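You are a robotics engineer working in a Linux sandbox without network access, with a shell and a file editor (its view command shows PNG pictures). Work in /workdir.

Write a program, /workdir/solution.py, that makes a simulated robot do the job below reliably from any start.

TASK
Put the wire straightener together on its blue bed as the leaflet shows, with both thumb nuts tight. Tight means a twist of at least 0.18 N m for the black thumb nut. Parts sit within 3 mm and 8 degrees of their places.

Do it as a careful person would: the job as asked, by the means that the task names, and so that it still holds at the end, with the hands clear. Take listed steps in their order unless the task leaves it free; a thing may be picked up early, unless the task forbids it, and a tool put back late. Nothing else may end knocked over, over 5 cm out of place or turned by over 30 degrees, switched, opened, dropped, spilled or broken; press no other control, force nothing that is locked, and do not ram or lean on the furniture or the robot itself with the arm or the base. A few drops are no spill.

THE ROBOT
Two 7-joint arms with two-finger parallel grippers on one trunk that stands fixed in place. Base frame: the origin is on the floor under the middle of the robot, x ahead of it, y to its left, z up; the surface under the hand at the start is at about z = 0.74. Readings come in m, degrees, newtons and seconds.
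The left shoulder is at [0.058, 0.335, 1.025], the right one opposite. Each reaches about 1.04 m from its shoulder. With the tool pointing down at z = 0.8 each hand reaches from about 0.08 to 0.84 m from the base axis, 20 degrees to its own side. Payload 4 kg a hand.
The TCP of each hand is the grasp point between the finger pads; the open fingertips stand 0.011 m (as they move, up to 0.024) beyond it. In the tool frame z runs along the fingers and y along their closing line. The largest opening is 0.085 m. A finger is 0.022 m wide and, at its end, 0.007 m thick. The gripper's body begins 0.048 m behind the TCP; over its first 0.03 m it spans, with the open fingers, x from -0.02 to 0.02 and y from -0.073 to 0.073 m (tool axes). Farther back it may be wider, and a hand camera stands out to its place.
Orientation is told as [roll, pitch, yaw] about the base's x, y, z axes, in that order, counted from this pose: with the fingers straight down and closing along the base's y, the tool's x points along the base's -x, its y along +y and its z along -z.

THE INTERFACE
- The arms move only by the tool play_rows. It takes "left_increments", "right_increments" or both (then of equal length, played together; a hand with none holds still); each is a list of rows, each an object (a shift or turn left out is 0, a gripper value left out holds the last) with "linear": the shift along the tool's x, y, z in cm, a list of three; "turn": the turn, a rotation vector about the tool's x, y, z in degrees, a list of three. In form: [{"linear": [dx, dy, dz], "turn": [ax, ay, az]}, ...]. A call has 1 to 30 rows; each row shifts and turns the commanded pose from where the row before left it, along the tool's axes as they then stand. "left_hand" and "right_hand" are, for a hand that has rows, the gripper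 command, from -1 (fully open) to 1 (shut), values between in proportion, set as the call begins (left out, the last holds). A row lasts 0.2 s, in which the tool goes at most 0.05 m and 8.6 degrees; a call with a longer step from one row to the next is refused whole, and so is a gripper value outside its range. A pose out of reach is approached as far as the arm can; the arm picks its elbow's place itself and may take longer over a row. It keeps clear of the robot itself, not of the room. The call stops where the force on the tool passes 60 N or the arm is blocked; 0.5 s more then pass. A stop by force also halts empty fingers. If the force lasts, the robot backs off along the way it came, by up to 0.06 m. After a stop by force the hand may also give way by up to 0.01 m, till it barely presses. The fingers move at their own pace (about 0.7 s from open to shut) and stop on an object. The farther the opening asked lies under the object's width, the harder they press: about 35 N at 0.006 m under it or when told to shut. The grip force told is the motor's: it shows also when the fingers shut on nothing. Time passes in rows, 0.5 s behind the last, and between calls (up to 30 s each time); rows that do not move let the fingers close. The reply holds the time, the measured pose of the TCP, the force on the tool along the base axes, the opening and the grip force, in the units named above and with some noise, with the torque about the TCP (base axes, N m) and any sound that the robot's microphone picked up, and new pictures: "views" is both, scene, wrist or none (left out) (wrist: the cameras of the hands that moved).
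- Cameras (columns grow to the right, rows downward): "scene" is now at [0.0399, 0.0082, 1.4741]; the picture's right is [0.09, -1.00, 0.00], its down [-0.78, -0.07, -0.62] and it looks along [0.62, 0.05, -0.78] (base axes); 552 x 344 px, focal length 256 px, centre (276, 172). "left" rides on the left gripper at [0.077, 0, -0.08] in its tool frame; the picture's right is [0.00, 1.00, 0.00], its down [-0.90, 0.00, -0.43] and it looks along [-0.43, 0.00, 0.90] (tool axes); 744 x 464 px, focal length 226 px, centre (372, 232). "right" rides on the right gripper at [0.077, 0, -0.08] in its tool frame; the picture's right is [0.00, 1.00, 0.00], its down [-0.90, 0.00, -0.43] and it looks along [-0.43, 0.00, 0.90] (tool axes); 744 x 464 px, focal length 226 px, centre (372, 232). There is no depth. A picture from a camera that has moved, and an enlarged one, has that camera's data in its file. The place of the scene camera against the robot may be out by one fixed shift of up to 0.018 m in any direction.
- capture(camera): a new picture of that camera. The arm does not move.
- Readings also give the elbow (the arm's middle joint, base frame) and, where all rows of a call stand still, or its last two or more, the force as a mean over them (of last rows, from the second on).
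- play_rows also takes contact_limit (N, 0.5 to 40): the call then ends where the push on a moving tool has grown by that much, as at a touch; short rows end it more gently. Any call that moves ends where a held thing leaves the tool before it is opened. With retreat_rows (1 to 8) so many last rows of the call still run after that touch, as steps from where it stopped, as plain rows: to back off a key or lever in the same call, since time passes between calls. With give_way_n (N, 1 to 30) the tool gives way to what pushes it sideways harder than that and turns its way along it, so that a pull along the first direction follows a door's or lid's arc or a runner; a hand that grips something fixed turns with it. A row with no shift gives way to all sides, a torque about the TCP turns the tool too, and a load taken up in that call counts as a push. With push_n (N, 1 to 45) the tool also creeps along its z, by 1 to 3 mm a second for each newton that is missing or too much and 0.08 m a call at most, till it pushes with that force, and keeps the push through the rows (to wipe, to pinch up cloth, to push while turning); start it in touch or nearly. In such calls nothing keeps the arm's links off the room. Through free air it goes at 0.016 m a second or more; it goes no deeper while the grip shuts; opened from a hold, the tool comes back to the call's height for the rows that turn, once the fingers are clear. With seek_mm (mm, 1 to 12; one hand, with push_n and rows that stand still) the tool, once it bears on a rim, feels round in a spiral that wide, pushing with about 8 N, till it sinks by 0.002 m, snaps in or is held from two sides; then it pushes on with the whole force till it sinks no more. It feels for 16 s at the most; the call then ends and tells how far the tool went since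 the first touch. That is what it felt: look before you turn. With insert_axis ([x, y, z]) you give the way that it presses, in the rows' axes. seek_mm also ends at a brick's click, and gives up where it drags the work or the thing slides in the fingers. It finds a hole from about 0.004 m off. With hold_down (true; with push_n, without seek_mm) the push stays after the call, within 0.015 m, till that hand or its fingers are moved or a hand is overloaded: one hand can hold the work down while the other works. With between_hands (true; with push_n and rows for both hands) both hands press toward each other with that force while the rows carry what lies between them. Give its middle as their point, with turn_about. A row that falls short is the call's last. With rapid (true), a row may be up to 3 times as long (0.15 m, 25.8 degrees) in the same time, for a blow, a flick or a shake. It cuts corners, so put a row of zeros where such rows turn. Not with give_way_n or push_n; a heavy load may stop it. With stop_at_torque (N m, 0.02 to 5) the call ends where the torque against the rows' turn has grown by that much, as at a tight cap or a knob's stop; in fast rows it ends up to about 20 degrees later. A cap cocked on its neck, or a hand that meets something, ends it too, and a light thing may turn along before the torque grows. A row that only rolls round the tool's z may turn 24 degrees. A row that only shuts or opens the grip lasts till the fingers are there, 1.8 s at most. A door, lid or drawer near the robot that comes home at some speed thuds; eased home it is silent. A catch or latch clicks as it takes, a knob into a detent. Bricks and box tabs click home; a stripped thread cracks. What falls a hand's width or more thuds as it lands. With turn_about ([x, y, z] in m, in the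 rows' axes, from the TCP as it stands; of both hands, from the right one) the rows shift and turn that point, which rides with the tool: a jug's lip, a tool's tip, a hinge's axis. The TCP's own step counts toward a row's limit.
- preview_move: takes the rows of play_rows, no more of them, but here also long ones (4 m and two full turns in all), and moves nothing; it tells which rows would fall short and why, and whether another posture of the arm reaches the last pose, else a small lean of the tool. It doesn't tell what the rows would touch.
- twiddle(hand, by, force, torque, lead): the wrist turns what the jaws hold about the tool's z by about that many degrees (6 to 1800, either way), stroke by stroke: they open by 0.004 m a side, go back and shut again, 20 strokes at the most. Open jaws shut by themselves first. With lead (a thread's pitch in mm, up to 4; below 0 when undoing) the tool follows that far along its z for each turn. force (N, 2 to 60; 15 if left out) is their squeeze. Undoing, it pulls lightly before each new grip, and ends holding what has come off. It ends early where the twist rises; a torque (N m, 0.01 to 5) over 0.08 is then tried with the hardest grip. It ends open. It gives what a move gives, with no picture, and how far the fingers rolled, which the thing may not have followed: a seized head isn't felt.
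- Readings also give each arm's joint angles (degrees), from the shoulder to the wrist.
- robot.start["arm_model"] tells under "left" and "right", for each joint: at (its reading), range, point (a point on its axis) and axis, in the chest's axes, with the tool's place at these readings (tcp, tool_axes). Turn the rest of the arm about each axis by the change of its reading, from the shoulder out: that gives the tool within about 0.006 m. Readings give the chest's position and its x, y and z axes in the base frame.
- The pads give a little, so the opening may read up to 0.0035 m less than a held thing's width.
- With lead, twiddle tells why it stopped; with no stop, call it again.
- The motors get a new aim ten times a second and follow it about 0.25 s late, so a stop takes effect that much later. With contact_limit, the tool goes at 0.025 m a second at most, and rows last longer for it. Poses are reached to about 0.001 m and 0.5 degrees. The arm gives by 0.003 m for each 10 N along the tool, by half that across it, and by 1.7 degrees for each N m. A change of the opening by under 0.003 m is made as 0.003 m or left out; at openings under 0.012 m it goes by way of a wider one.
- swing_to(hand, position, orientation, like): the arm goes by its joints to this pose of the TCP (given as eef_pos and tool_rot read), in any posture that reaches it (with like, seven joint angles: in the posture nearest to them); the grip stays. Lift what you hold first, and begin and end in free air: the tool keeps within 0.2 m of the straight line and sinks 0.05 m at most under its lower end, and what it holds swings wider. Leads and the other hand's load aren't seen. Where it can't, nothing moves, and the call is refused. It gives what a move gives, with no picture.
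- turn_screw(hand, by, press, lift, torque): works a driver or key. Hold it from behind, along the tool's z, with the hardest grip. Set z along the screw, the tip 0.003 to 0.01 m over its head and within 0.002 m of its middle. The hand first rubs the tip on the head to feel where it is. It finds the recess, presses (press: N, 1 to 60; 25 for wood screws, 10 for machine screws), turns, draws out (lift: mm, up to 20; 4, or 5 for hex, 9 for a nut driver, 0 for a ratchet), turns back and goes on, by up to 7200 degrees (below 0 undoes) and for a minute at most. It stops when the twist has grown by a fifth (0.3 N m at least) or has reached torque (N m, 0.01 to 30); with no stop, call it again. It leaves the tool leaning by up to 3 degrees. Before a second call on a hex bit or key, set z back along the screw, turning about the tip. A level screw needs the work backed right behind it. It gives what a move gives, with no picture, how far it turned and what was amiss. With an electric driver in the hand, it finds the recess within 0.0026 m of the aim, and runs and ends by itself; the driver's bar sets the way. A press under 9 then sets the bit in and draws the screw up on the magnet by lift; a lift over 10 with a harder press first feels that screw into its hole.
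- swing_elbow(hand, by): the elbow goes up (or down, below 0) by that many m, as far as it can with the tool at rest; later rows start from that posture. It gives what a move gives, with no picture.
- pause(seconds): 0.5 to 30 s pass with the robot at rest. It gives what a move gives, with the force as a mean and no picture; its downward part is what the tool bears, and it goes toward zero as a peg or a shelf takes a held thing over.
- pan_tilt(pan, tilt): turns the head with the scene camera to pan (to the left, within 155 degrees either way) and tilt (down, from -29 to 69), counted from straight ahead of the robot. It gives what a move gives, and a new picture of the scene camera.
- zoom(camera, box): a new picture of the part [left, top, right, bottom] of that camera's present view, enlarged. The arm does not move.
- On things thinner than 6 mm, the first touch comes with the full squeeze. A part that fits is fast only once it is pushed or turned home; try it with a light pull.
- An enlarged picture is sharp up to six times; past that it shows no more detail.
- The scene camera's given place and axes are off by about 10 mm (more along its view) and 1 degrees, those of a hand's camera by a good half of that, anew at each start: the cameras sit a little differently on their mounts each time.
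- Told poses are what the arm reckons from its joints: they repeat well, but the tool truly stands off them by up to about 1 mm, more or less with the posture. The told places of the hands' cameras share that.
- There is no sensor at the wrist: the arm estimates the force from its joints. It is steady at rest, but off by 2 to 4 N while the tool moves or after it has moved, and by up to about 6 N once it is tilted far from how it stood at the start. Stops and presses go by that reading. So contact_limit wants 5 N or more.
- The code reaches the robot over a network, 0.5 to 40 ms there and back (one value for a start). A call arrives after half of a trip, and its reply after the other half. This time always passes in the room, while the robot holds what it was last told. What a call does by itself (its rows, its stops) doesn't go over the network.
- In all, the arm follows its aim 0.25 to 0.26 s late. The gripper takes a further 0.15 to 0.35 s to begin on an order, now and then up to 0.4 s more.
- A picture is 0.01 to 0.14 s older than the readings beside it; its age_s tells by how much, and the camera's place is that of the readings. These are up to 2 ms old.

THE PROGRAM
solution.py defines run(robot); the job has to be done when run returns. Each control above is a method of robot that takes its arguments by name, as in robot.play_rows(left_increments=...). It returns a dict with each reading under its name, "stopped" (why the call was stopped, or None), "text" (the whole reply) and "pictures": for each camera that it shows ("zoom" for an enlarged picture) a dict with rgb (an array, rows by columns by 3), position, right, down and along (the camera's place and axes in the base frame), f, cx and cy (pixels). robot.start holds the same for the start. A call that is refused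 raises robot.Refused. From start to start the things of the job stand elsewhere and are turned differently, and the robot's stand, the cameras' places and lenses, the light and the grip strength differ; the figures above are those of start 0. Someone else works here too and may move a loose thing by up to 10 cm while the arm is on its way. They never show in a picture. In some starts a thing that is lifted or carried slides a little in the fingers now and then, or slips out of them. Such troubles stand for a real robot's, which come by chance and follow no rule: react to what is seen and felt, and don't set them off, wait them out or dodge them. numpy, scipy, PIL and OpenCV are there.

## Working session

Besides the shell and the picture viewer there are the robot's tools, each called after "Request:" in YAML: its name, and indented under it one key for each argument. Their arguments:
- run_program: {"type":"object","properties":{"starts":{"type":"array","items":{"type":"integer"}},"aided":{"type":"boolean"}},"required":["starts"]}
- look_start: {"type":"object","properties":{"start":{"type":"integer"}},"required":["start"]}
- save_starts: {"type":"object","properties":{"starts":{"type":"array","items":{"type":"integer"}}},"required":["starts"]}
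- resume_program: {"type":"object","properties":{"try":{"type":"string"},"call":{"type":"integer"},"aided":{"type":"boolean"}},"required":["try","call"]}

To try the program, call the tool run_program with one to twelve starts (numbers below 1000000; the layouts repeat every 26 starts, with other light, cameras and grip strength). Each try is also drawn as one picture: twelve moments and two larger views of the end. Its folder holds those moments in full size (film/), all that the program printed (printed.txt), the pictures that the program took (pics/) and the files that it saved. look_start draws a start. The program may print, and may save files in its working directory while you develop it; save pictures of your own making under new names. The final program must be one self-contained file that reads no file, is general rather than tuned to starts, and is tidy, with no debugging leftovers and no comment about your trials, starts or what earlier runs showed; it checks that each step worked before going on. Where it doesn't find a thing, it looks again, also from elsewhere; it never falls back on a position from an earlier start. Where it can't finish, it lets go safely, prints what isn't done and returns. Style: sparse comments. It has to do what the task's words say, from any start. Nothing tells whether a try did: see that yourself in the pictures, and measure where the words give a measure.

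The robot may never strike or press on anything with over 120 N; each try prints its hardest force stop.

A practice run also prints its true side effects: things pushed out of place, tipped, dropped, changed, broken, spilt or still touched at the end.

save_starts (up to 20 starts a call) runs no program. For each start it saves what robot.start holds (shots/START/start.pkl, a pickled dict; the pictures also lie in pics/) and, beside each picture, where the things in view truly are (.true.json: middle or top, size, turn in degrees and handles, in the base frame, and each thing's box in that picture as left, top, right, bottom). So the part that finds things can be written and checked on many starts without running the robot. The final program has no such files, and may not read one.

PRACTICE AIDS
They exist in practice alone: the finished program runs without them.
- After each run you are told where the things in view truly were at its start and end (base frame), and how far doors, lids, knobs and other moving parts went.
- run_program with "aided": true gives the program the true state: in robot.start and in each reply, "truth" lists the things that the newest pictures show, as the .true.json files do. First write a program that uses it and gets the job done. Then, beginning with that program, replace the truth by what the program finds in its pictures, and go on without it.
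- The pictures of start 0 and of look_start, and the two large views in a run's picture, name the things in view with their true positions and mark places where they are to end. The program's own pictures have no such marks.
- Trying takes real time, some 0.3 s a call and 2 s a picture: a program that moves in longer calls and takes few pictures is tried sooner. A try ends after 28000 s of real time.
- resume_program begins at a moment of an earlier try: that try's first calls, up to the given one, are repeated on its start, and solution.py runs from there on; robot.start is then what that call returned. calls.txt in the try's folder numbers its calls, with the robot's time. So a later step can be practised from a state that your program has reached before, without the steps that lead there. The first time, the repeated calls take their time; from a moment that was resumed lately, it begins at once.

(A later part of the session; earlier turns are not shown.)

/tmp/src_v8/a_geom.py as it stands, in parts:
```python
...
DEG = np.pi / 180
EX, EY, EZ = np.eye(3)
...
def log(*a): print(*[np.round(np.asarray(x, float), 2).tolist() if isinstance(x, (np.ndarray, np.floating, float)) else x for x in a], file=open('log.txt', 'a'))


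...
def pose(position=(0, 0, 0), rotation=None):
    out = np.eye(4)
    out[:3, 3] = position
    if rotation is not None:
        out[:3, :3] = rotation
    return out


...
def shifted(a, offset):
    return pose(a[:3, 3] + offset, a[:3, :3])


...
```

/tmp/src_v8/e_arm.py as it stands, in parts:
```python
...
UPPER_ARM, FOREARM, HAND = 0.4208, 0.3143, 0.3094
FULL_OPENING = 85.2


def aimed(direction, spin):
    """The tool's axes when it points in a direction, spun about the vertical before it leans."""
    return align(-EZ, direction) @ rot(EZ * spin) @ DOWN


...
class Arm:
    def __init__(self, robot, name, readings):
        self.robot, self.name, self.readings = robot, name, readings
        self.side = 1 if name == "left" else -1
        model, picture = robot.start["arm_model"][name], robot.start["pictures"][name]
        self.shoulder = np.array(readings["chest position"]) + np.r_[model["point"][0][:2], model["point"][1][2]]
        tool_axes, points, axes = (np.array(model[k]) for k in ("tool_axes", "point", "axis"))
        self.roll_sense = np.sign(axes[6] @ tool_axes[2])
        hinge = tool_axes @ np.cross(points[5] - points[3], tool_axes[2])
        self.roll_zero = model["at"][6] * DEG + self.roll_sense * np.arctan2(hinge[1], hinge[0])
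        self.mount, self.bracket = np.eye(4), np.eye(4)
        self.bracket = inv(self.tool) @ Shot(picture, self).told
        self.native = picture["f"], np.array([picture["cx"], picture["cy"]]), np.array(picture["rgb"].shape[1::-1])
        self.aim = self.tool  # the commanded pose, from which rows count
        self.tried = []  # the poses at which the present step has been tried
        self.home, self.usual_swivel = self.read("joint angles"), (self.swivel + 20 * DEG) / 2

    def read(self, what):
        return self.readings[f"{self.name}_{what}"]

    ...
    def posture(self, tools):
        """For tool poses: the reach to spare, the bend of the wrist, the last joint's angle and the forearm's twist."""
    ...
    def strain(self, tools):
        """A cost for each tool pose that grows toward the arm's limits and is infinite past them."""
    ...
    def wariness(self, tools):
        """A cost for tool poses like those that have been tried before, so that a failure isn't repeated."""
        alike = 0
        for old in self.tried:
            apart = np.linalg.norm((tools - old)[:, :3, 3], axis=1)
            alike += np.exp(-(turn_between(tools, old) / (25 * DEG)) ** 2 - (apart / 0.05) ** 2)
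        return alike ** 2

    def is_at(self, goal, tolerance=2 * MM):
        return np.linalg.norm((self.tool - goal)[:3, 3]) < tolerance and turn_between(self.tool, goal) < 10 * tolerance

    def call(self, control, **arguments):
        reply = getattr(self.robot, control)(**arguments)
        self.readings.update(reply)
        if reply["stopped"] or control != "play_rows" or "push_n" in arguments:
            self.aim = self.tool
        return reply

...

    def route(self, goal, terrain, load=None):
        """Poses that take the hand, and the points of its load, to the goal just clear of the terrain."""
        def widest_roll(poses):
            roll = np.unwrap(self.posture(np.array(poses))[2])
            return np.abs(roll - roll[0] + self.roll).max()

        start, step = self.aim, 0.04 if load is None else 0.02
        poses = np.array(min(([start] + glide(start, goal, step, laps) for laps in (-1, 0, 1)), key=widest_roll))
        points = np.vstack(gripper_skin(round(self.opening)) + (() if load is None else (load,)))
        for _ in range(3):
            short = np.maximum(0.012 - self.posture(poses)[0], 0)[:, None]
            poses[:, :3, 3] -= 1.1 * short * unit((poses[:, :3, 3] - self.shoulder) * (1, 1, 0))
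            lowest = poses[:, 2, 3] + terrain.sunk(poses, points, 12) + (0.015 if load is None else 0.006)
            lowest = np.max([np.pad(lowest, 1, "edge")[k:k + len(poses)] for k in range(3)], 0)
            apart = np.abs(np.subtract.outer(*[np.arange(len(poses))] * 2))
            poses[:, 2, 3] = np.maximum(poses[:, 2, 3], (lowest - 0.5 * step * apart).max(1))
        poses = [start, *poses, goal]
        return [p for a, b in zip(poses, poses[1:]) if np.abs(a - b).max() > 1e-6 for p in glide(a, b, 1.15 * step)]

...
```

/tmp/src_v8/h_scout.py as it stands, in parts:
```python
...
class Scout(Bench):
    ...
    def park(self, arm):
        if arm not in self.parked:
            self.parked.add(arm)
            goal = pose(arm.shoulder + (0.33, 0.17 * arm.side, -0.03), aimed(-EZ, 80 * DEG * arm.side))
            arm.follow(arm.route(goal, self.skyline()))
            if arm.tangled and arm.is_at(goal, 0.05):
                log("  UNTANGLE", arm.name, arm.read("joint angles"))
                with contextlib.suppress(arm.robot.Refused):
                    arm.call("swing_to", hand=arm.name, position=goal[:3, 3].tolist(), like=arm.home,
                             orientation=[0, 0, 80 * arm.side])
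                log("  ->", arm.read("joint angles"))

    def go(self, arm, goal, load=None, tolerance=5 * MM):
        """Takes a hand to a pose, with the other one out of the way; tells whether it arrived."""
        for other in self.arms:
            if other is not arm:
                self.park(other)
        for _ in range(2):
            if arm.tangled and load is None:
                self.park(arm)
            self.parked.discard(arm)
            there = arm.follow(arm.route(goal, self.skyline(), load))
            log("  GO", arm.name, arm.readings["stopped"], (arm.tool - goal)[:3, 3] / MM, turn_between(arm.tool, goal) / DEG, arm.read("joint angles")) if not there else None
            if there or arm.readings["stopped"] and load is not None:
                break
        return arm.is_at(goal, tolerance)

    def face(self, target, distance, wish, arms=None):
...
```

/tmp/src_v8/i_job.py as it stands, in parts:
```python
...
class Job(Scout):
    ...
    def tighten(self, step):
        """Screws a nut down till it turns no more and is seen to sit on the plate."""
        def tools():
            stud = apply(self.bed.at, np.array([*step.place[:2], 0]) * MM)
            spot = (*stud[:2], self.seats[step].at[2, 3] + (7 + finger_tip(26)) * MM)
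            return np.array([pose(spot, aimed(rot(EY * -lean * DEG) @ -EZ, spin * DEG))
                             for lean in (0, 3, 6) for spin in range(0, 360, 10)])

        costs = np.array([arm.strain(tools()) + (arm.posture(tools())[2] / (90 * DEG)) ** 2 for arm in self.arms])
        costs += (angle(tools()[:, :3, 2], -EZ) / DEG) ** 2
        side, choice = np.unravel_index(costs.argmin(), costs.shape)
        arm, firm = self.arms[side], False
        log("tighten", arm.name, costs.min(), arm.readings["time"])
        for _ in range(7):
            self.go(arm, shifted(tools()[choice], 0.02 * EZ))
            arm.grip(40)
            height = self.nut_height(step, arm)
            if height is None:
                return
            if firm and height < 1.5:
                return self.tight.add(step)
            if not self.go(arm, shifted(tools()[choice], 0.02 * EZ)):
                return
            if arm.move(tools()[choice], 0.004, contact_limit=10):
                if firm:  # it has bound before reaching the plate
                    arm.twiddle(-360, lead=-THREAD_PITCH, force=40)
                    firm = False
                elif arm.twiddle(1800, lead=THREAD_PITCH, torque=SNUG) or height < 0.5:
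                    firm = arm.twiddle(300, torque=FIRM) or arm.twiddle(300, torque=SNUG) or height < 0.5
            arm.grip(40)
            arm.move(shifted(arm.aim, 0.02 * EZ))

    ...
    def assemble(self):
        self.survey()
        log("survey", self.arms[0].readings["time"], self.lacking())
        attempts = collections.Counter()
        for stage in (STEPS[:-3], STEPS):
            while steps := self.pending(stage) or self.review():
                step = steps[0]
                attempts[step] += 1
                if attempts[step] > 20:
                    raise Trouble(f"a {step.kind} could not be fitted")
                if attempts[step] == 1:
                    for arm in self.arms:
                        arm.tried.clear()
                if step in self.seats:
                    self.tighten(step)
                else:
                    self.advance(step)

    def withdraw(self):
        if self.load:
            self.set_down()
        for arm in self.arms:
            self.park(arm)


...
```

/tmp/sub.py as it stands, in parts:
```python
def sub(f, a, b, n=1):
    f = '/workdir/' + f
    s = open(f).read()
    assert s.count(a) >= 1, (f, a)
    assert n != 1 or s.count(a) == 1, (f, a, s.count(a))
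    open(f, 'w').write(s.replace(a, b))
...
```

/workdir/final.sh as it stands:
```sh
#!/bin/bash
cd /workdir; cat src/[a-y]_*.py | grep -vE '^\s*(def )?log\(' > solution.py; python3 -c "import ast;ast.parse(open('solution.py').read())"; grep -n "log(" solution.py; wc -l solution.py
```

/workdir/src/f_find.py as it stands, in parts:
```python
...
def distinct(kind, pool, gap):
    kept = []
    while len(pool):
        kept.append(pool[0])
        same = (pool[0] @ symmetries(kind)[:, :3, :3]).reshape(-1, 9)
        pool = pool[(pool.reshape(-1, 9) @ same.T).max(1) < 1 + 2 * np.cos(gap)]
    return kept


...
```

```bash
cd /workdir; cp -r src /tmp/src_v8b; python3 - <<'EOF'
exec(open('/tmp/sub.py').read())
sub('src/f_find.py', "        kept.append(pool[0])\n", "        kept.append(pool[0].copy())\n")
sub('src/e_arm.py', "FULL_OPENING = 85.2\n", "FULL_OPENING = 85.2\nELBOW_UP = [-30, 13, -10, 103, 0, 65, 125]  # the joint angles of a parked arm with room to move every way\n")
sub('src/e_arm.py', """        self.tried = []  # the poses at which the present step has been tried
        self.home, self.usual_swivel = self.read("joint angles"), (self.swivel + 20 * DEG) / 2
""", """        self.tried, self.shortfalls = [], 0  # for the present step: the poses tried, and how many weren't reached
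        self.usual_swivel = (self.swivel + 20 * DEG) / 2
""")
sub('src/e_arm.py', "        return alike ** 2\n", "        return alike ** 2 + self.shortfalls\n")
sub('src/h_scout.py', "like=arm.home,", "like=ELBOW_UP,")
sub('src/h_scout.py', "        return arm.is_at(goal, tolerance)\n", "        arm.shortfalls += not arm.is_at(goal, tolerance)\n        return arm.is_at(goal, tolerance)\n")
sub('src/i_job.py', """        costs = np.array([arm.strain(tools()) + (arm.posture(tools())[2] / (90 * DEG)) ** 2 for arm in self.arms])
""", """        costs = np.array([arm.strain(tools()) + arm.wariness(tools()) + (arm.posture(tools())[2] / (90 * DEG)) ** 2
                          for arm in self.arms])
""")
sub('src/i_job.py', """            if not self.go(arm, shifted(tools()[choice], 0.02 * EZ)):
                return
""", """            if not self.go(arm, shifted(tools()[choice], 0.02 * EZ)):
                return arm.tried.append(tools()[choice])
""")
sub('src/i_job.py', "                        arm.tried.clear()\n", "                        arm.tried, arm.shortfalls = [], 0\n")
EOF
cat > /tmp/t_flip.py <<'EOF'


def run(robot):
    job = Job(robot)
    for arm in job.arms:
        log(arm.name, arm.read("joint angles"), "swivel", arm.swivel / DEG, arm.usual_swivel / DEG, arm.tangled)
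        job.park(arm)
        log(arm.name, arm.read("joint angles"), "swivel", arm.swivel / DEG, arm.usual_swivel / DEG, arm.tangled)
    arm = job.arms[0]
    for p, spin in (((0.64, -0.02, 0.92), 0), ((0.6, 0.3, 0.9), 40), ((0.75, 0.44, 0.9), -60), ((0.43, 0.12, 0.9), 90), ((0.65, 0.0, 0.9), 150), ((0.64, -0.02, 0.92), 0)):
        goal = pose(p, aimed(-EZ, spin * DEG))
        ok = job.go(arm, goal)
        log(p, spin, ok, arm.read("joint angles"), "swivel", arm.swivel / DEG, "roll", arm.posture(goal[None])[2] / DEG, arm.tangled)
        if spin in (-60, 150):
            job.park(arm)
            log("parked", arm.read("joint angles"), "swivel", arm.swivel / DEG)
    job.withdraw()
EOF
./build.sh /tmp/t_flip.py
```

```text
(no output)
```

Request:
run_program:
  starts: [23]
  aided: true

```text
start 23: the program ran to its end; ended at 55 s after 14 calls; force stops 0; side effects: none; picture: runs/040_start23/film.png
truly, at the start (base frame, m): slide block middle [0.572, 0.201, 0.771], turned 11.0 degrees; white wire guide middle [0.554, -0.003, 0.773], turned 129.0 degrees; slide block middle [0.58, 0.308, 0.771], turned -87.0 degrees; white wire guide middle [0.545, -0.132, 0.773], turned 141.0 degrees; brass spacer middle [0.676, 0.214, 0.763], turned -74.0 degrees; brass spacer middle [0.69, 0.294, 0.763], turned 62.0 degrees; brass spacer middle [0.626, 0.299, 0.763], turned 141.0 degrees; grooved roller middle [0.736, 0.22, 0.765], turned -106.0 degrees; grooved roller middle [0.747, 0.444, 0.765], turned 30.0 degrees; grooved roller middle [0.752, 0.388, 0.765], turned 125.0 degrees; grooved roller middle [0.645, 0.437, 0.765], turned 158.0 degrees; grooved roller middle [0.854, 0.343, 0.747], turned -75.0 degrees; red setting bar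 middle [0.736, 0.066, 0.771], turned 98.0 degrees; yellow keeper plate middle [0.75, -0.23, 0.773], turned -90.0 degrees; black thumb nut middle [0.689, -0.266, 0.766], turned -53.0 degrees; black thumb nut middle [0.603, -0.273, 0.766], turned -22.0 degrees
truly, at the end (base frame, m): slide block middle [0.572, 0.201, 0.771], turned 11.0 degrees; white wire guide middle [0.554, -0.003, 0.773], turned 129.0 degrees; slide block middle [0.58, 0.308, 0.771], turned -87.0 degrees; white wire guide middle [0.545, -0.132, 0.773], turned 141.0 degrees; brass spacer middle [0.676, 0.214, 0.763], turned -74.0 degrees; brass spacer middle [0.69, 0.294, 0.763], turned 62.0 degrees; brass spacer middle [0.626, 0.299, 0.763], turned 141.0 degrees; grooved roller middle [0.736, 0.22, 0.765], turned -106.0 degrees; grooved roller middle [0.747, 0.444, 0.765], turned 30.0 degrees; grooved roller middle [0.752, 0.388, 0.765], turned 125.0 degrees; grooved roller middle [0.645, 0.437, 0.765], turned 158.0 degrees; grooved roller middle [0.854, 0.343, 0.747], turned -75.0 degrees; red setting bar middle [0.736, 0.066, 0.771], turned 98.0 degrees; yellow keeper plate middle [0.75, -0.23, 0.773], turned -90.0 degrees; black thumb nut middle [0.689, -0.266, 0.766], turned -53.0 degrees; black thumb nut middle [0.603, -0.273, 0.766], turned -22.0 degrees
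```

```bash
cd /workdir; cat $(ls -d runs/*_start23 | tail -1)/log.txt
```

```text
left [135.9, -44.1, 79.3, 86.1, 44.1, 100.2, 129.1] swivel 65.13 42.56 True
  UNTANGLE left [94.7, -39.8, 87.5, 104.5, 40.1, 80.6, 83.9]
  -> [-32.3, 12.1, -5.8, 102.9, 1.4, 65.1, 126.0]
left [-32.3, 12.1, -5.8, 102.9, 1.4, 65.1, 126.0] swivel 2.66 42.56 False
right [1.8, 32.9, -38.2, 71.5, 19.8, 82.0, 142.0] swivel 24.45 22.22 False
right [-40.1, 12.6, -15.5, 102.6, 3.7, 65.1, 123.5] swivel 5.28 22.22 False
(0.64, -0.02, 0.92) 0 True [25.4, 62.0, -26.2, 30.3, 23.1, 90.5, 141.6] swivel 27.23 roll [137.52] False
(0.6, 0.3, 0.9) 40 True [-9.2, 40.6, -21.9, 78.4, 15.4, 63.7, 125.2] swivel 16.23 roll [107.09] False
(0.75, 0.44, 0.9) -60 True [-3.7, 66.2, 31.9, 23.0, -29.0, 93.8, -104.2] swivel -25.71 roll [-118.33] True
parked [-35.2, 12.1, -9.2, 103.2, 2.0, 64.6, 125.8] swivel 3.66
(0.43, 0.12, 0.9) 90 True [15.6, 26.8, -19.2, 102.9, 10.7, 52.2, 50.9] swivel 10.48 roll [20.39] False
(0.65, 0.0, 0.9) 150 True [28.9, 59.5, -0.7, 35.8, 0.5, 84.6, 0.6] swivel 3.74 roll [-12.01] False
parked [-36.3, 12.4, -10.9, 102.9, 2.7, 64.8, 124.5] swivel 3.99
(0.64, -0.02, 0.92) 0 True [24.8, 62.2, -28.2, 30.6, 24.7, 90.4, 141.2] swivel 28.93 roll [137.52] False
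```

```bash
cd /workdir; python3 - <<'EOF'
exec(open('/tmp/sub.py').read())
sub('src/h_scout.py', """                with contextlib.suppress(arm.robot.Refused):
                    arm.call("swing_to", hand=arm.name, position=goal[:3, 3].tolist(), like=ELBOW_UP,
                             orientation=[0, 0, 80 * arm.side])
""", """                arm.untangle()
""")
sub('src/e_arm.py', """    def route(self, goal, terrain, load=None):
""", """    def untangle(self):
        \"\"\"Swings the arm into its natural posture at the tool's present pose.\"\"\"
        with contextlib.suppress(self.robot.Refused):
            self.call("swing_to", hand=self.name, position=list(self.read("eef_pos")),
                      orientation=list(self.read("tool_rot")), like=ELBOW_UP)
            self.usual_swivel = (self.swivel + 20 * DEG) / 2

    def route(self, goal, terrain, load=None):
""")
EOF
sed -n '/def park/,/def face/p' src/h_scout.py; ./build.sh /tmp/t_flip.py
```

```text
    def park(self, arm):
        if arm not in self.parked:
            self.parked.add(arm)
            goal = pose(arm.shoulder + (0.33, 0.17 * arm.side, -0.03), aimed(-EZ, 80 * DEG * arm.side))
            arm.follow(arm.route(goal, self.skyline()))
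            if arm.tangled and arm.is_at(goal, 0.05):
                log("  UNTANGLE", arm.name, arm.read("joint angles"))
                arm.untangle()
                log("  ->", arm.read("joint angles"))

    def go(self, arm, goal, load=None, tolerance=5 * MM):
        """Takes a hand to a pose, with the other one out of the way; tells whether it arrived."""
        for other in self.arms:
            if other is not arm:
                self.park(other)
        for _ in range(2):
            if arm.tangled and load is None:
                self.park(arm)
            self.parked.discard(arm)
            there = arm.follow(arm.route(goal, self.skyline(), load))
            log("  GO", arm.name, arm.readings["stopped"], (arm.tool - goal)[:3, 3] / MM, turn_between(arm.tool, goal) / DEG, arm.read("joint angles")) if not there else None
            if there or arm.readings["stopped"] and load is not None:
                break
        arm.shortfalls += not arm.is_at(goal, tolerance)
        return arm.is_at(goal, tolerance)

    def face(self, target, distance, wish, arms=None):
```

Request:
run_program:
  starts: [23]
  aided: true

```text
start 23: the program ran to its end; ended at 53 s after 15 calls; force stops 0; side effects: none; picture: runs/041_start23/film.png
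truly, at the start (base frame, m): slide block middle [0.572, 0.201, 0.771], turned 11.0 degrees; white wire guide middle [0.554, -0.003, 0.773], turned 129.0 degrees; slide block middle [0.58, 0.308, 0.771], turned -87.0 degrees; white wire guide middle [0.545, -0.132, 0.773], turned 141.0 degrees; brass spacer middle [0.676, 0.214, 0.763], turned -74.0 degrees; brass spacer middle [0.69, 0.294, 0.763], turned 62.0 degrees; brass spacer middle [0.626, 0.299, 0.763], turned 141.0 degrees; grooved roller middle [0.736, 0.22, 0.765], turned -106.0 degrees; grooved roller middle [0.747, 0.444, 0.765], turned 30.0 degrees; grooved roller middle [0.752, 0.388, 0.765], turned 125.0 degrees; grooved roller middle [0.645, 0.437, 0.765], turned 158.0 degrees; grooved roller middle [0.854, 0.343, 0.747], turned -75.0 degrees; red setting bar middle [0.736, 0.066, 0.771], turned 98.0 degrees; yellow keeper plate middle [0.75, -0.23, 0.773], turned -90.0 degrees; black thumb nut middle [0.689, -0.266, 0.766], turned -53.0 degrees; black thumb nut middle [0.603, -0.273, 0.766], turned -22.0 degrees
truly, at the end (base frame, m): slide block middle [0.572, 0.201, 0.771], turned 11.0 degrees; white wire guide middle [0.554, -0.003, 0.773], turned 129.0 degrees; slide block middle [0.58, 0.308, 0.771], turned -87.0 degrees; white wire guide middle [0.545, -0.132, 0.773], turned 141.0 degrees; brass spacer middle [0.676, 0.214, 0.763], turned -74.0 degrees; brass spacer middle [0.69, 0.294, 0.763], turned 62.0 degrees; brass spacer middle [0.626, 0.299, 0.763], turned 141.0 degrees; grooved roller middle [0.736, 0.22, 0.765], turned -106.0 degrees; grooved roller middle [0.747, 0.444, 0.765], turned 30.0 degrees; grooved roller middle [0.752, 0.388, 0.765], turned 125.0 degrees; grooved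 roller middle [0.645, 0.437, 0.765], turned 158.0 degrees; grooved roller middle [0.854, 0.343, 0.747], turned -75.0 degrees; red setting bar middle [0.736, 0.066, 0.771], turned 98.0 degrees; yellow keeper plate middle [0.75, -0.23, 0.773], turned -90.0 degrees; black thumb nut middle [0.689, -0.266, 0.766], turned -53.0 degrees; black thumb nut middle [0.603, -0.273, 0.766], turned -22.0 degrees
```

```bash
cd /workdir; cat $(ls -d runs/*_start23 | tail -1)/log.txt; ./final.sh; awk 'length>120' solution.py; python3 -m pyflakes solution.py 2>&1 | head; grep -n "home" solution.py
```

```text
left [135.9, -44.1, 79.3, 86.1, 44.1, 100.2, 129.1] swivel 65.13 42.56 True
  UNTANGLE left [94.5, -39.7, 87.2, 104.6, 40.1, 80.4, 83.8]
  -> [-31.7, 12.0, -4.9, 102.9, 0.9, 65.3, 126.5]
left [-31.7, 12.0, -4.9, 102.9, 0.9, 65.3, 126.5] swivel 2.41 11.21 False
right [1.8, 32.9, -38.2, 71.5, 19.8, 82.0, 142.0] swivel 24.45 22.22 False
right [-40.4, 12.6, -15.4, 102.6, 3.4, 65.2, 123.9] swivel 5.3 22.22 False
  GO left None [2.3, 1.1, 0.7] 0.22 [25.2, 62.0, -25.6, 29.8, 22.5, 90.7, 142.2]
(0.64, -0.02, 0.92) 0 True [25.3, 61.8, -25.6, 30.6, 22.5, 90.2, 141.8] swivel 26.96 roll [146.28] False
(0.6, 0.3, 0.9) 40 True [-8.9, 40.3, -21.2, 78.9, 15.0, 63.3, 125.7] swivel 15.65 roll [128.67] False
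(0.75, 0.44, 0.9) -60 True [-3.6, 66.1, 32.5, 23.4, -29.7, 93.5, -104.1] swivel -26.63 roll [-112.42] False
parked [-34.8, 12.2, -8.7, 103.0, 1.7, 65.1, 125.6] swivel 3.35
(0.43, 0.12, 0.9) 90 True [16.2, 26.7, -18.7, 103.0, 10.6, 51.8, 50.3] swivel 10.12 roll [48.82] False
(0.65, 0.0, 0.9) 150 True [28.8, 59.7, -1.5, 35.4, 1.5, 84.9, 0.3] swivel 4.3 roll [-2.24] False
parked [-36.1, 12.1, -9.9, 103.0, 1.9, 64.8, 125.3] swivel 3.83
(0.64, -0.02, 0.92) 0 True [24.7, 62.2, -28.8, 30.7, 25.3, 90.4, 141.1] swivel 29.29 roll [146.28] False
396:        self.tone = cv2.GaussianBlur(np.log(self.rgb.astype(np.float32) + 16), (0, 0), 0.8)
2138 solution.py
python3.13: No module named pyflakes
1959:    def is_home(self, step, off):
1978:            if score > 0.55 and self.is_home(step, off):
2025:            if nut.kind == "nut" and stud not in self.seats and self.is_home(stud, inv(self.seat(stud)) @ nut.at):
```

Request:
run_program:
  starts: [75,73,27,28,29,31]

```text
start 75: the program ran to its end; ended at 1372 s after 434 calls; force stops 0; side effects: none; picture: runs/042_start75/film.png
truly, at the start (base frame, m): slide block middle [0.572, 0.201, 0.771], turned 11.0 degrees; white wire guide middle [0.554, -0.003, 0.773], turned 129.0 degrees; slide block middle [0.58, 0.308, 0.771], turned -87.0 degrees; white wire guide middle [0.545, -0.132, 0.773], turned 141.0 degrees; brass spacer middle [0.676, 0.214, 0.763], turned -74.0 degrees; brass spacer middle [0.69, 0.294, 0.763], turned 62.0 degrees; brass spacer middle [0.626, 0.299, 0.763], turned 141.0 degrees; grooved roller middle [0.736, 0.22, 0.765], turned -106.0 degrees; grooved roller middle [0.747, 0.444, 0.765], turned 30.0 degrees; grooved roller middle [0.752, 0.388, 0.765], turned 125.0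 degrees; grooved roller middle [0.645, 0.437, 0.765], turned 158.0 degrees; grooved roller middle [0.854, 0.343, 0.747], turned -75.0 degrees; red setting bar middle [0.736, 0.066, 0.771], turned 98.0 degrees; yellow keeper plate middle [0.75, -0.23, 0.773], turned -90.0 degrees; black thumb nut middle [0.689, -0.266, 0.766], turned -53.0 degrees; black thumb nut middle [0.603, -0.273, 0.766], turned -22.0 degrees
truly, at the end (base frame, m): slide block middle [0.631, 0.035, 0.788], turned -90.0 degrees; white wire guide middle [0.655, 0.17, 0.79], turned -91.0 degrees; slide block middle [0.633, 0.086, 0.788], turned -90.0 degrees; white wire guide middle [0.655, -0.05, 0.79], turned 89.0 degrees; grooved roller middle [0.639, 0.086, 0.792], turned -99.0 degrees; grooved roller middle [0.637, 0.035, 0.792], turned -48.0 degrees; red setting bar middle [0.609, 0.06, 0.788], turned 90.0 degrees; yellow keeper plate middle [0.655, 0.059, 0.804], turned -90.0 degrees; black thumb nut middle [0.672, 0.141, 0.815], turned -119.0 degrees; black thumb nut middle [0.638, -0.021, 0.815], turned -43.0 degrees; green cloth middle [0.642, -0.562, 0.759], its own corners [[0.74, -0.643, 0.741], [0.651, -0.503, 0.744], [0.685, -0.471, 0.758], [0.51, -0.664, 0.741]], 31% lying open
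The straightener is assembled and both nuts are tight.

start 73: the program ran to its end; ended at 1795 s after 518 calls; force stops 0; side effects: none; picture: runs/042_start73/film.png
truly, at the start (base frame, m): slide block middle [0.571, 0.189, 0.771], turned -162.0 degrees; white wire guide middle [0.465, -0.191, 0.746], turned -18.0 degrees; slide block middle [0.595, 0.315, 0.771], turned 25.0 degrees; white wire guide middle [0.567, 0.044, 0.773], turned 140.0 degrees; brass spacer middle [0.655, 0.17, 0.763], turned -90.0 degrees; brass spacer middle [0.781, 0.333, 0.763], turned 164.0 degrees; brass spacer middle [0.667, 0.361, 0.763], turned -69.0 degrees; grooved roller middle [0.75, -0.183, 0.765], turned 149.0 degrees; grooved roller middle [0.724, 0.235, 0.765], turned -47.0 degrees; grooved roller middle [0.644, 0.291, 0.765], turned 83.0 degrees; grooved roller middle [0.826, 0.268, 0.756], turned -128.0 degrees; grooved roller middle [0.646, 0.236, 0.765], turned -72.0 degrees; red setting bar middle [0.758, -0.022, 0.771], turned 95.0 degrees; yellow keeper plate middle [0.75, -0.33, 0.773], turned -90.0 degrees; black thumb nut middle [0.677, -0.528, 0.748], turned -29.0 degrees; black thumb nut middle [0.649, -0.3, 0.766], turned 114.0 degrees
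truly, at the end (base frame, m): slide block middle [0.632, -0.065, 0.788], turned -90.0 degrees; white wire guide middle [0.655, -0.15, 0.79], turned 90.0 degrees; slide block middle [0.631, -0.015, 0.788], turned -90.0 degrees; white wire guide middle [0.655, 0.07, 0.79], turned -90.0 degrees; brass spacer middle [0.672, 0.01, 0.78], turned -54.0 degrees; grooved roller middle [0.672, -0.09, 0.792], turned 58.0 degrees; grooved roller middle [0.639, -0.065, 0.792], turned -33.0 degrees; grooved roller middle [0.672, 0.01, 0.792], turned 69.0 degrees; grooved roller middle [0.637, -0.016, 0.792], turned 113.0 degrees; grooved roller middle [0.672, -0.04, 0.792], turned -40.0 degrees; red setting bar middle [0.609, -0.04, 0.788], turned 90.0 degrees; yellow keeper plate middle [0.656, -0.041, 0.804], turned -90.0 degrees; black thumb nut middle [0.672, 0.041, 0.815], turned 149.0 degrees; black thumb nut middle [0.638, -0.121, 0.815], turned 112.0 degrees; green cloth middle [0.643, -0.662, 0.759], its own corners [[0.741, -0.742, 0.741], [0.651, -0.603, 0.744], [0.681, -0.577, 0.761], [0.511, -0.764, 0.741]], 31% lying open
The straightener is assembled and both nuts are tight.

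start 27: the program ran to its end; ended at 1421 s after 471 calls; force stops 0; side effects: none; picture: runs/042_start27/film.png
truly, at the start (base frame, m): slide block middle [0.611, 0.094, 0.771], turned -63.0 degrees; white wire guide middle [0.558, -0.101, 0.773], turned -145.0 degrees; slide block middle [0.629, 0.325, 0.771], turned -90.0 degrees; white wire guide middle [0.63, -0.286, 0.773], turned 39.0 degrees; brass spacer middle [0.732, 0.452, 0.763], turned 44.0 degrees; brass spacer middle [0.772, 0.453, 0.763], turned 9.0 degrees; grooved roller middle [0.799, 0.223, 0.765], turned -9.0 degrees; grooved roller middle [0.679, 0.232, 0.765], turned 15.0 degrees; grooved roller middle [0.714, 0.311, 0.765], turned -72.0 degrees; grooved roller middle [0.741, 0.38, 0.765], turned 122.0 degrees; grooved roller middle [0.66, 0.465, 0.765], turned 175.0 degrees; red setting bar middle [0.7, -0.13, 0.771], turned -90.0 degrees; yellow keeper plate middle [0.8, -0.23, 0.773], turned -90.0 degrees; black thumb nut middle [0.735, -0.232, 0.766], turned -65.0 degrees; black thumb nut middle [0.672, -0.273, 0.766], turned 129.0 degrees; blue straightener bed middle [0.705, 0.06, 0.788], turned -90.0 degrees
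truly, at the end (base frame, m): slide block middle [0.682, 0.035, 0.788], turned -90.0 degrees; white wire guide middle [0.705, 0.17, 0.79], turned 90.0 degrees; slide block middle [0.682, 0.085, 0.788], turned -90.0 degrees; white wire guide middle [0.706, -0.05, 0.79], turned 90.0 degrees; brass spacer middle [0.722, 0.11, 0.78], turned 22.0 degrees; grooved roller middle [0.722, 0.01, 0.792], turned 35.0 degrees; grooved roller middle [0.688, 0.035, 0.792], turned 28.0 degrees; grooved roller middle [0.722, 0.06, 0.792], turned 125.0 degrees; grooved roller middle [0.688, 0.084, 0.792], turned 120.0 degrees; grooved roller middle [0.722, 0.11, 0.792], turned 128.0 degrees; red setting bar middle [0.66, 0.06, 0.788], turned -91.0 degrees; yellow keeper plate middle [0.705, 0.061, 0.804], turned -89.0 degrees; black thumb nut middle [0.722, 0.141, 0.815], turned -168.0 degrees; black thumb nut middle [0.688, -0.021, 0.815], turned 46.0 degrees; green cloth middle [0.693, -0.562, 0.759], its own corners [[0.791, -0.642, 0.741], [0.701, -0.503, 0.744], [0.735, -0.471, 0.758], [0.561, -0.664, 0.741]], 31% lying open
The straightener is assembled and both nuts are tight.

start 28: the program ran to its end; ended at 1998 s after 701 calls; force stops 0; side effects: none; picture: runs/042_start28/film.png
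truly, at the start (base frame, m): slide block middle [0.548, 0.253, 0.771], turned 162.0 degrees; white wire guide middle [0.417, -0.169, 0.746], turned 34.0 degrees; slide block middle [0.527, 0.356, 0.771], turned 48.0 degrees; white wire guide middle [0.484, -0.145, 0.773], turned 139.0 degrees; brass spacer middle [0.702, 0.236, 0.763], turned -171.0 degrees; brass spacer middle [0.686, 0.433, 0.763], turned 98.0 degrees; brass spacer middle [0.646, 0.286, 0.763], turned -99.0 degrees; grooved roller middle [0.708, 0.174, 0.765], turned -92.0 degrees; grooved roller middle [0.6, 0.346, 0.765], turned -83.0 degrees; grooved roller middle [0.751, 0.429, 0.765], turned -30.0 degrees; grooved roller middle [0.757, 0.361, 0.765], turned 156.0 degrees; grooved roller middle [0.694, 0.481, 0.765], turned -12.0 degrees; red setting bar middle [0.714, -0.073, 0.771], turned 10.0 degrees; yellow keeper plate middle [0.7, -0.23, 0.773], turned -90.0 degrees; black thumb nut middle [0.624, -0.221, 0.766], turned 58.0 degrees; black thumb nut middle [0.575, -0.252, 0.766], turned 127.0 degrees
truly, at the end (base frame, m): white wire guide middle [0.605, -0.05, 0.79], turned 89.0 degrees; grooved roller middle [0.622, 0.01, 0.792], turned 148.0 degrees; grooved roller middle [0.589, 0.035, 0.792], turned 19.0 degrees; grooved roller middle [0.589, 0.085, 0.792], turned -44.0 degrees; grooved roller middle [0.622, 0.06, 0.792], turned 19.0 degrees; grooved roller middle [0.622, 0.11, 0.792], turned 166.0 degrees; red setting bar middle [0.559, 0.061, 0.788], turned 90.0 degrees; yellow keeper plate middle [0.807, -0.26, 0.753], turned -77.0 degrees; black thumb nut middle [0.624, -0.221, 0.766], turned 58.0 degrees; black thumb nut middle [0.575, -0.252, 0.766], turned 127.0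 degrees; green cloth middle [0.593, -0.562, 0.759], its own corners [[0.691, -0.642, 0.741], [0.601, -0.503, 0.744], [0.635, -0.471, 0.758], [0.461, -0.664, 0.741]], 31% lying open
Stopped: Trouble('a plate could not be fitted')
Not fitted: plate, nut, nut
Nuts not tight: 2

start 29: the program ran to its end; ended at 1653 s after 525 calls; force stops 0; side effects: none; picture: runs/042_start29/film.png
truly, at the start (base frame, m): slide block middle [0.563, 0.057, 0.771], turned 28.0 degrees; white wire guide middle [0.574, 0.126, 0.773], turned 145.0 degrees; slide block middle [0.581, 0.292, 0.771], turned 85.0 degrees; white wire guide middle [0.563, -0.13, 0.773], turned -35.0 degrees; brass spacer middle [0.75, 0.235, 0.763], turned -79.0 degrees; brass spacer middle [0.685, 0.321, 0.763], turned 86.0 degrees; brass spacer middle [0.765, 0.342, 0.763], turned -64.0 degrees; grooved roller middle [0.763, 0.165, 0.765], turned -130.0 degrees; grooved roller middle [0.827, 0.336, 0.755], turned 94.0 degrees; grooved roller middle [0.745, 0.437, 0.765], turned -81.0 degrees; grooved roller middle [0.798, 0.455, 0.765], turned 141.0 degrees; grooved roller middle [0.639, 0.456, 0.765], turned 35.0 degrees; red setting bar middle [0.772, 0.094, 0.771], turned 55.0 degrees; yellow keeper plate middle [0.75, -0.23, 0.773], turned -90.0 degrees; black thumb nut middle [0.651, -0.237, 0.766], turned 0.0 degrees; black thumb nut middle [0.642, -0.369, 0.766], turned -145.0 degrees
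truly, at the end (base frame, m): slide block middle [0.63, 0.035, 0.788], turned -90.0 degrees; white wire guide middle [0.655, 0.17, 0.79], turned -90.0 degrees; slide block middle [0.632, 0.085, 0.788], turned -90.0 degrees; white wire guide middle [0.655, -0.05, 0.79], turned -90.0 degrees; brass spacer middle [0.672, 0.11, 0.78], turned 59.0 degrees; grooved roller middle [0.671, 0.01, 0.792], turned 169.0 degrees; grooved roller middle [0.636, 0.034, 0.792], turned 0.0 degrees; grooved roller middle [0.671, 0.06, 0.792], turned -112.0 degrees; grooved roller middle [0.639, 0.084, 0.792], turned 126.0 degrees; grooved roller middle [0.672, 0.11, 0.792], turned 2.0 degrees; red setting bar middle [0.609, 0.061, 0.788], turned 90.0 degrees; yellow keeper plate middle [0.655, 0.061, 0.804], turned -90.0 degrees; black thumb nut middle [0.672, 0.141, 0.815], turned 96.0 degrees; black thumb nut middle [0.638, -0.021, 0.815], turned -167.0 degrees; green cloth middle [0.643, -0.562, 0.759], its own corners [[0.741, -0.642, 0.741], [0.651, -0.503, 0.744], [0.685, -0.471, 0.758], [0.511, -0.664, 0.741]], 31% lying open
The straightener is assembled and both nuts are tight.

start 31: the program ran to its end; ended at 2357 s after 777 calls; force stops 0; side effects: none; picture: runs/042_start31/film.png
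truly, at the start (base frame, m): slide block middle [0.529, 0.31, 0.771], turned -90.0 degrees; white wire guide middle [0.456, 0.017, 0.773], turned 31.0 degrees; slide block middle [0.529, 0.375, 0.771], turned -90.0 degrees; white wire guide middle [0.424, -0.113, 0.75], turned -10.0 degrees; brass spacer middle [0.706, 0.144, 0.763], turned -85.0 degrees; brass spacer middle [0.707, 0.353, 0.763], turned -54.0 degrees; brass spacer middle [0.655, 0.434, 0.763], turned -2.0 degrees; grooved roller middle [0.748, 0.266, 0.765], turned 102.0 degrees; grooved roller middle [0.731, 0.431, 0.765], turned 62.0 degrees; grooved roller middle [0.557, 0.463, 0.765], turned -47.0 degrees; grooved roller middle [0.778, 0.505, 0.756], turned -94.0 degrees; grooved roller middle [0.68, 0.494, 0.765], turned 81.0 degrees; red setting bar middle [0.604, -0.105, 0.771], turned 137.0 degrees; yellow keeper plate middle [0.7, -0.18, 0.773], turned -90.0 degrees; black thumb nut middle [0.573, -0.186, 0.766], turned 66.0 degrees; black thumb nut middle [0.634, -0.281, 0.766], turned -134.0 degrees
truly, at the end (base frame, m): slide block middle [0.582, 0.084, 0.788], turned -90.0 degrees; white wire guide middle [0.605, 0.22, 0.79], turned 90.0 degrees; slide block middle [0.582, 0.135, 0.788], turned -90.0 degrees; white wire guide middle [0.605, 0.0, 0.79], turned -90.0 degrees; brass spacer middle [0.622, 0.16, 0.78], turned -167.0 degrees; grooved roller middle [0.622, 0.06, 0.792], turned -5.0 degrees; grooved roller middle [0.588, 0.136, 0.792], turned 44.0 degrees; grooved roller middle [0.621, 0.11, 0.792], turned -2.0 degrees; grooved roller middle [0.588, 0.084, 0.792], turned -42.0 degrees; red setting bar middle [0.559, 0.109, 0.788], turned 90.0 degrees; yellow keeper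 plate middle [0.605, 0.109, 0.804], turned -90.0 degrees; black thumb nut middle [0.622, 0.191, 0.815], turned 169.0 degrees; black thumb nut middle [0.588, 0.029, 0.815], turned -155.0 degrees; green cloth middle [0.592, -0.512, 0.759], its own corners [[0.69, -0.593, 0.741], [0.601, -0.453, 0.744], [0.635, -0.421, 0.758], [0.46, -0.614, 0.741]], 31% lying open
The straightener is assembled and both nuts are tight.
```

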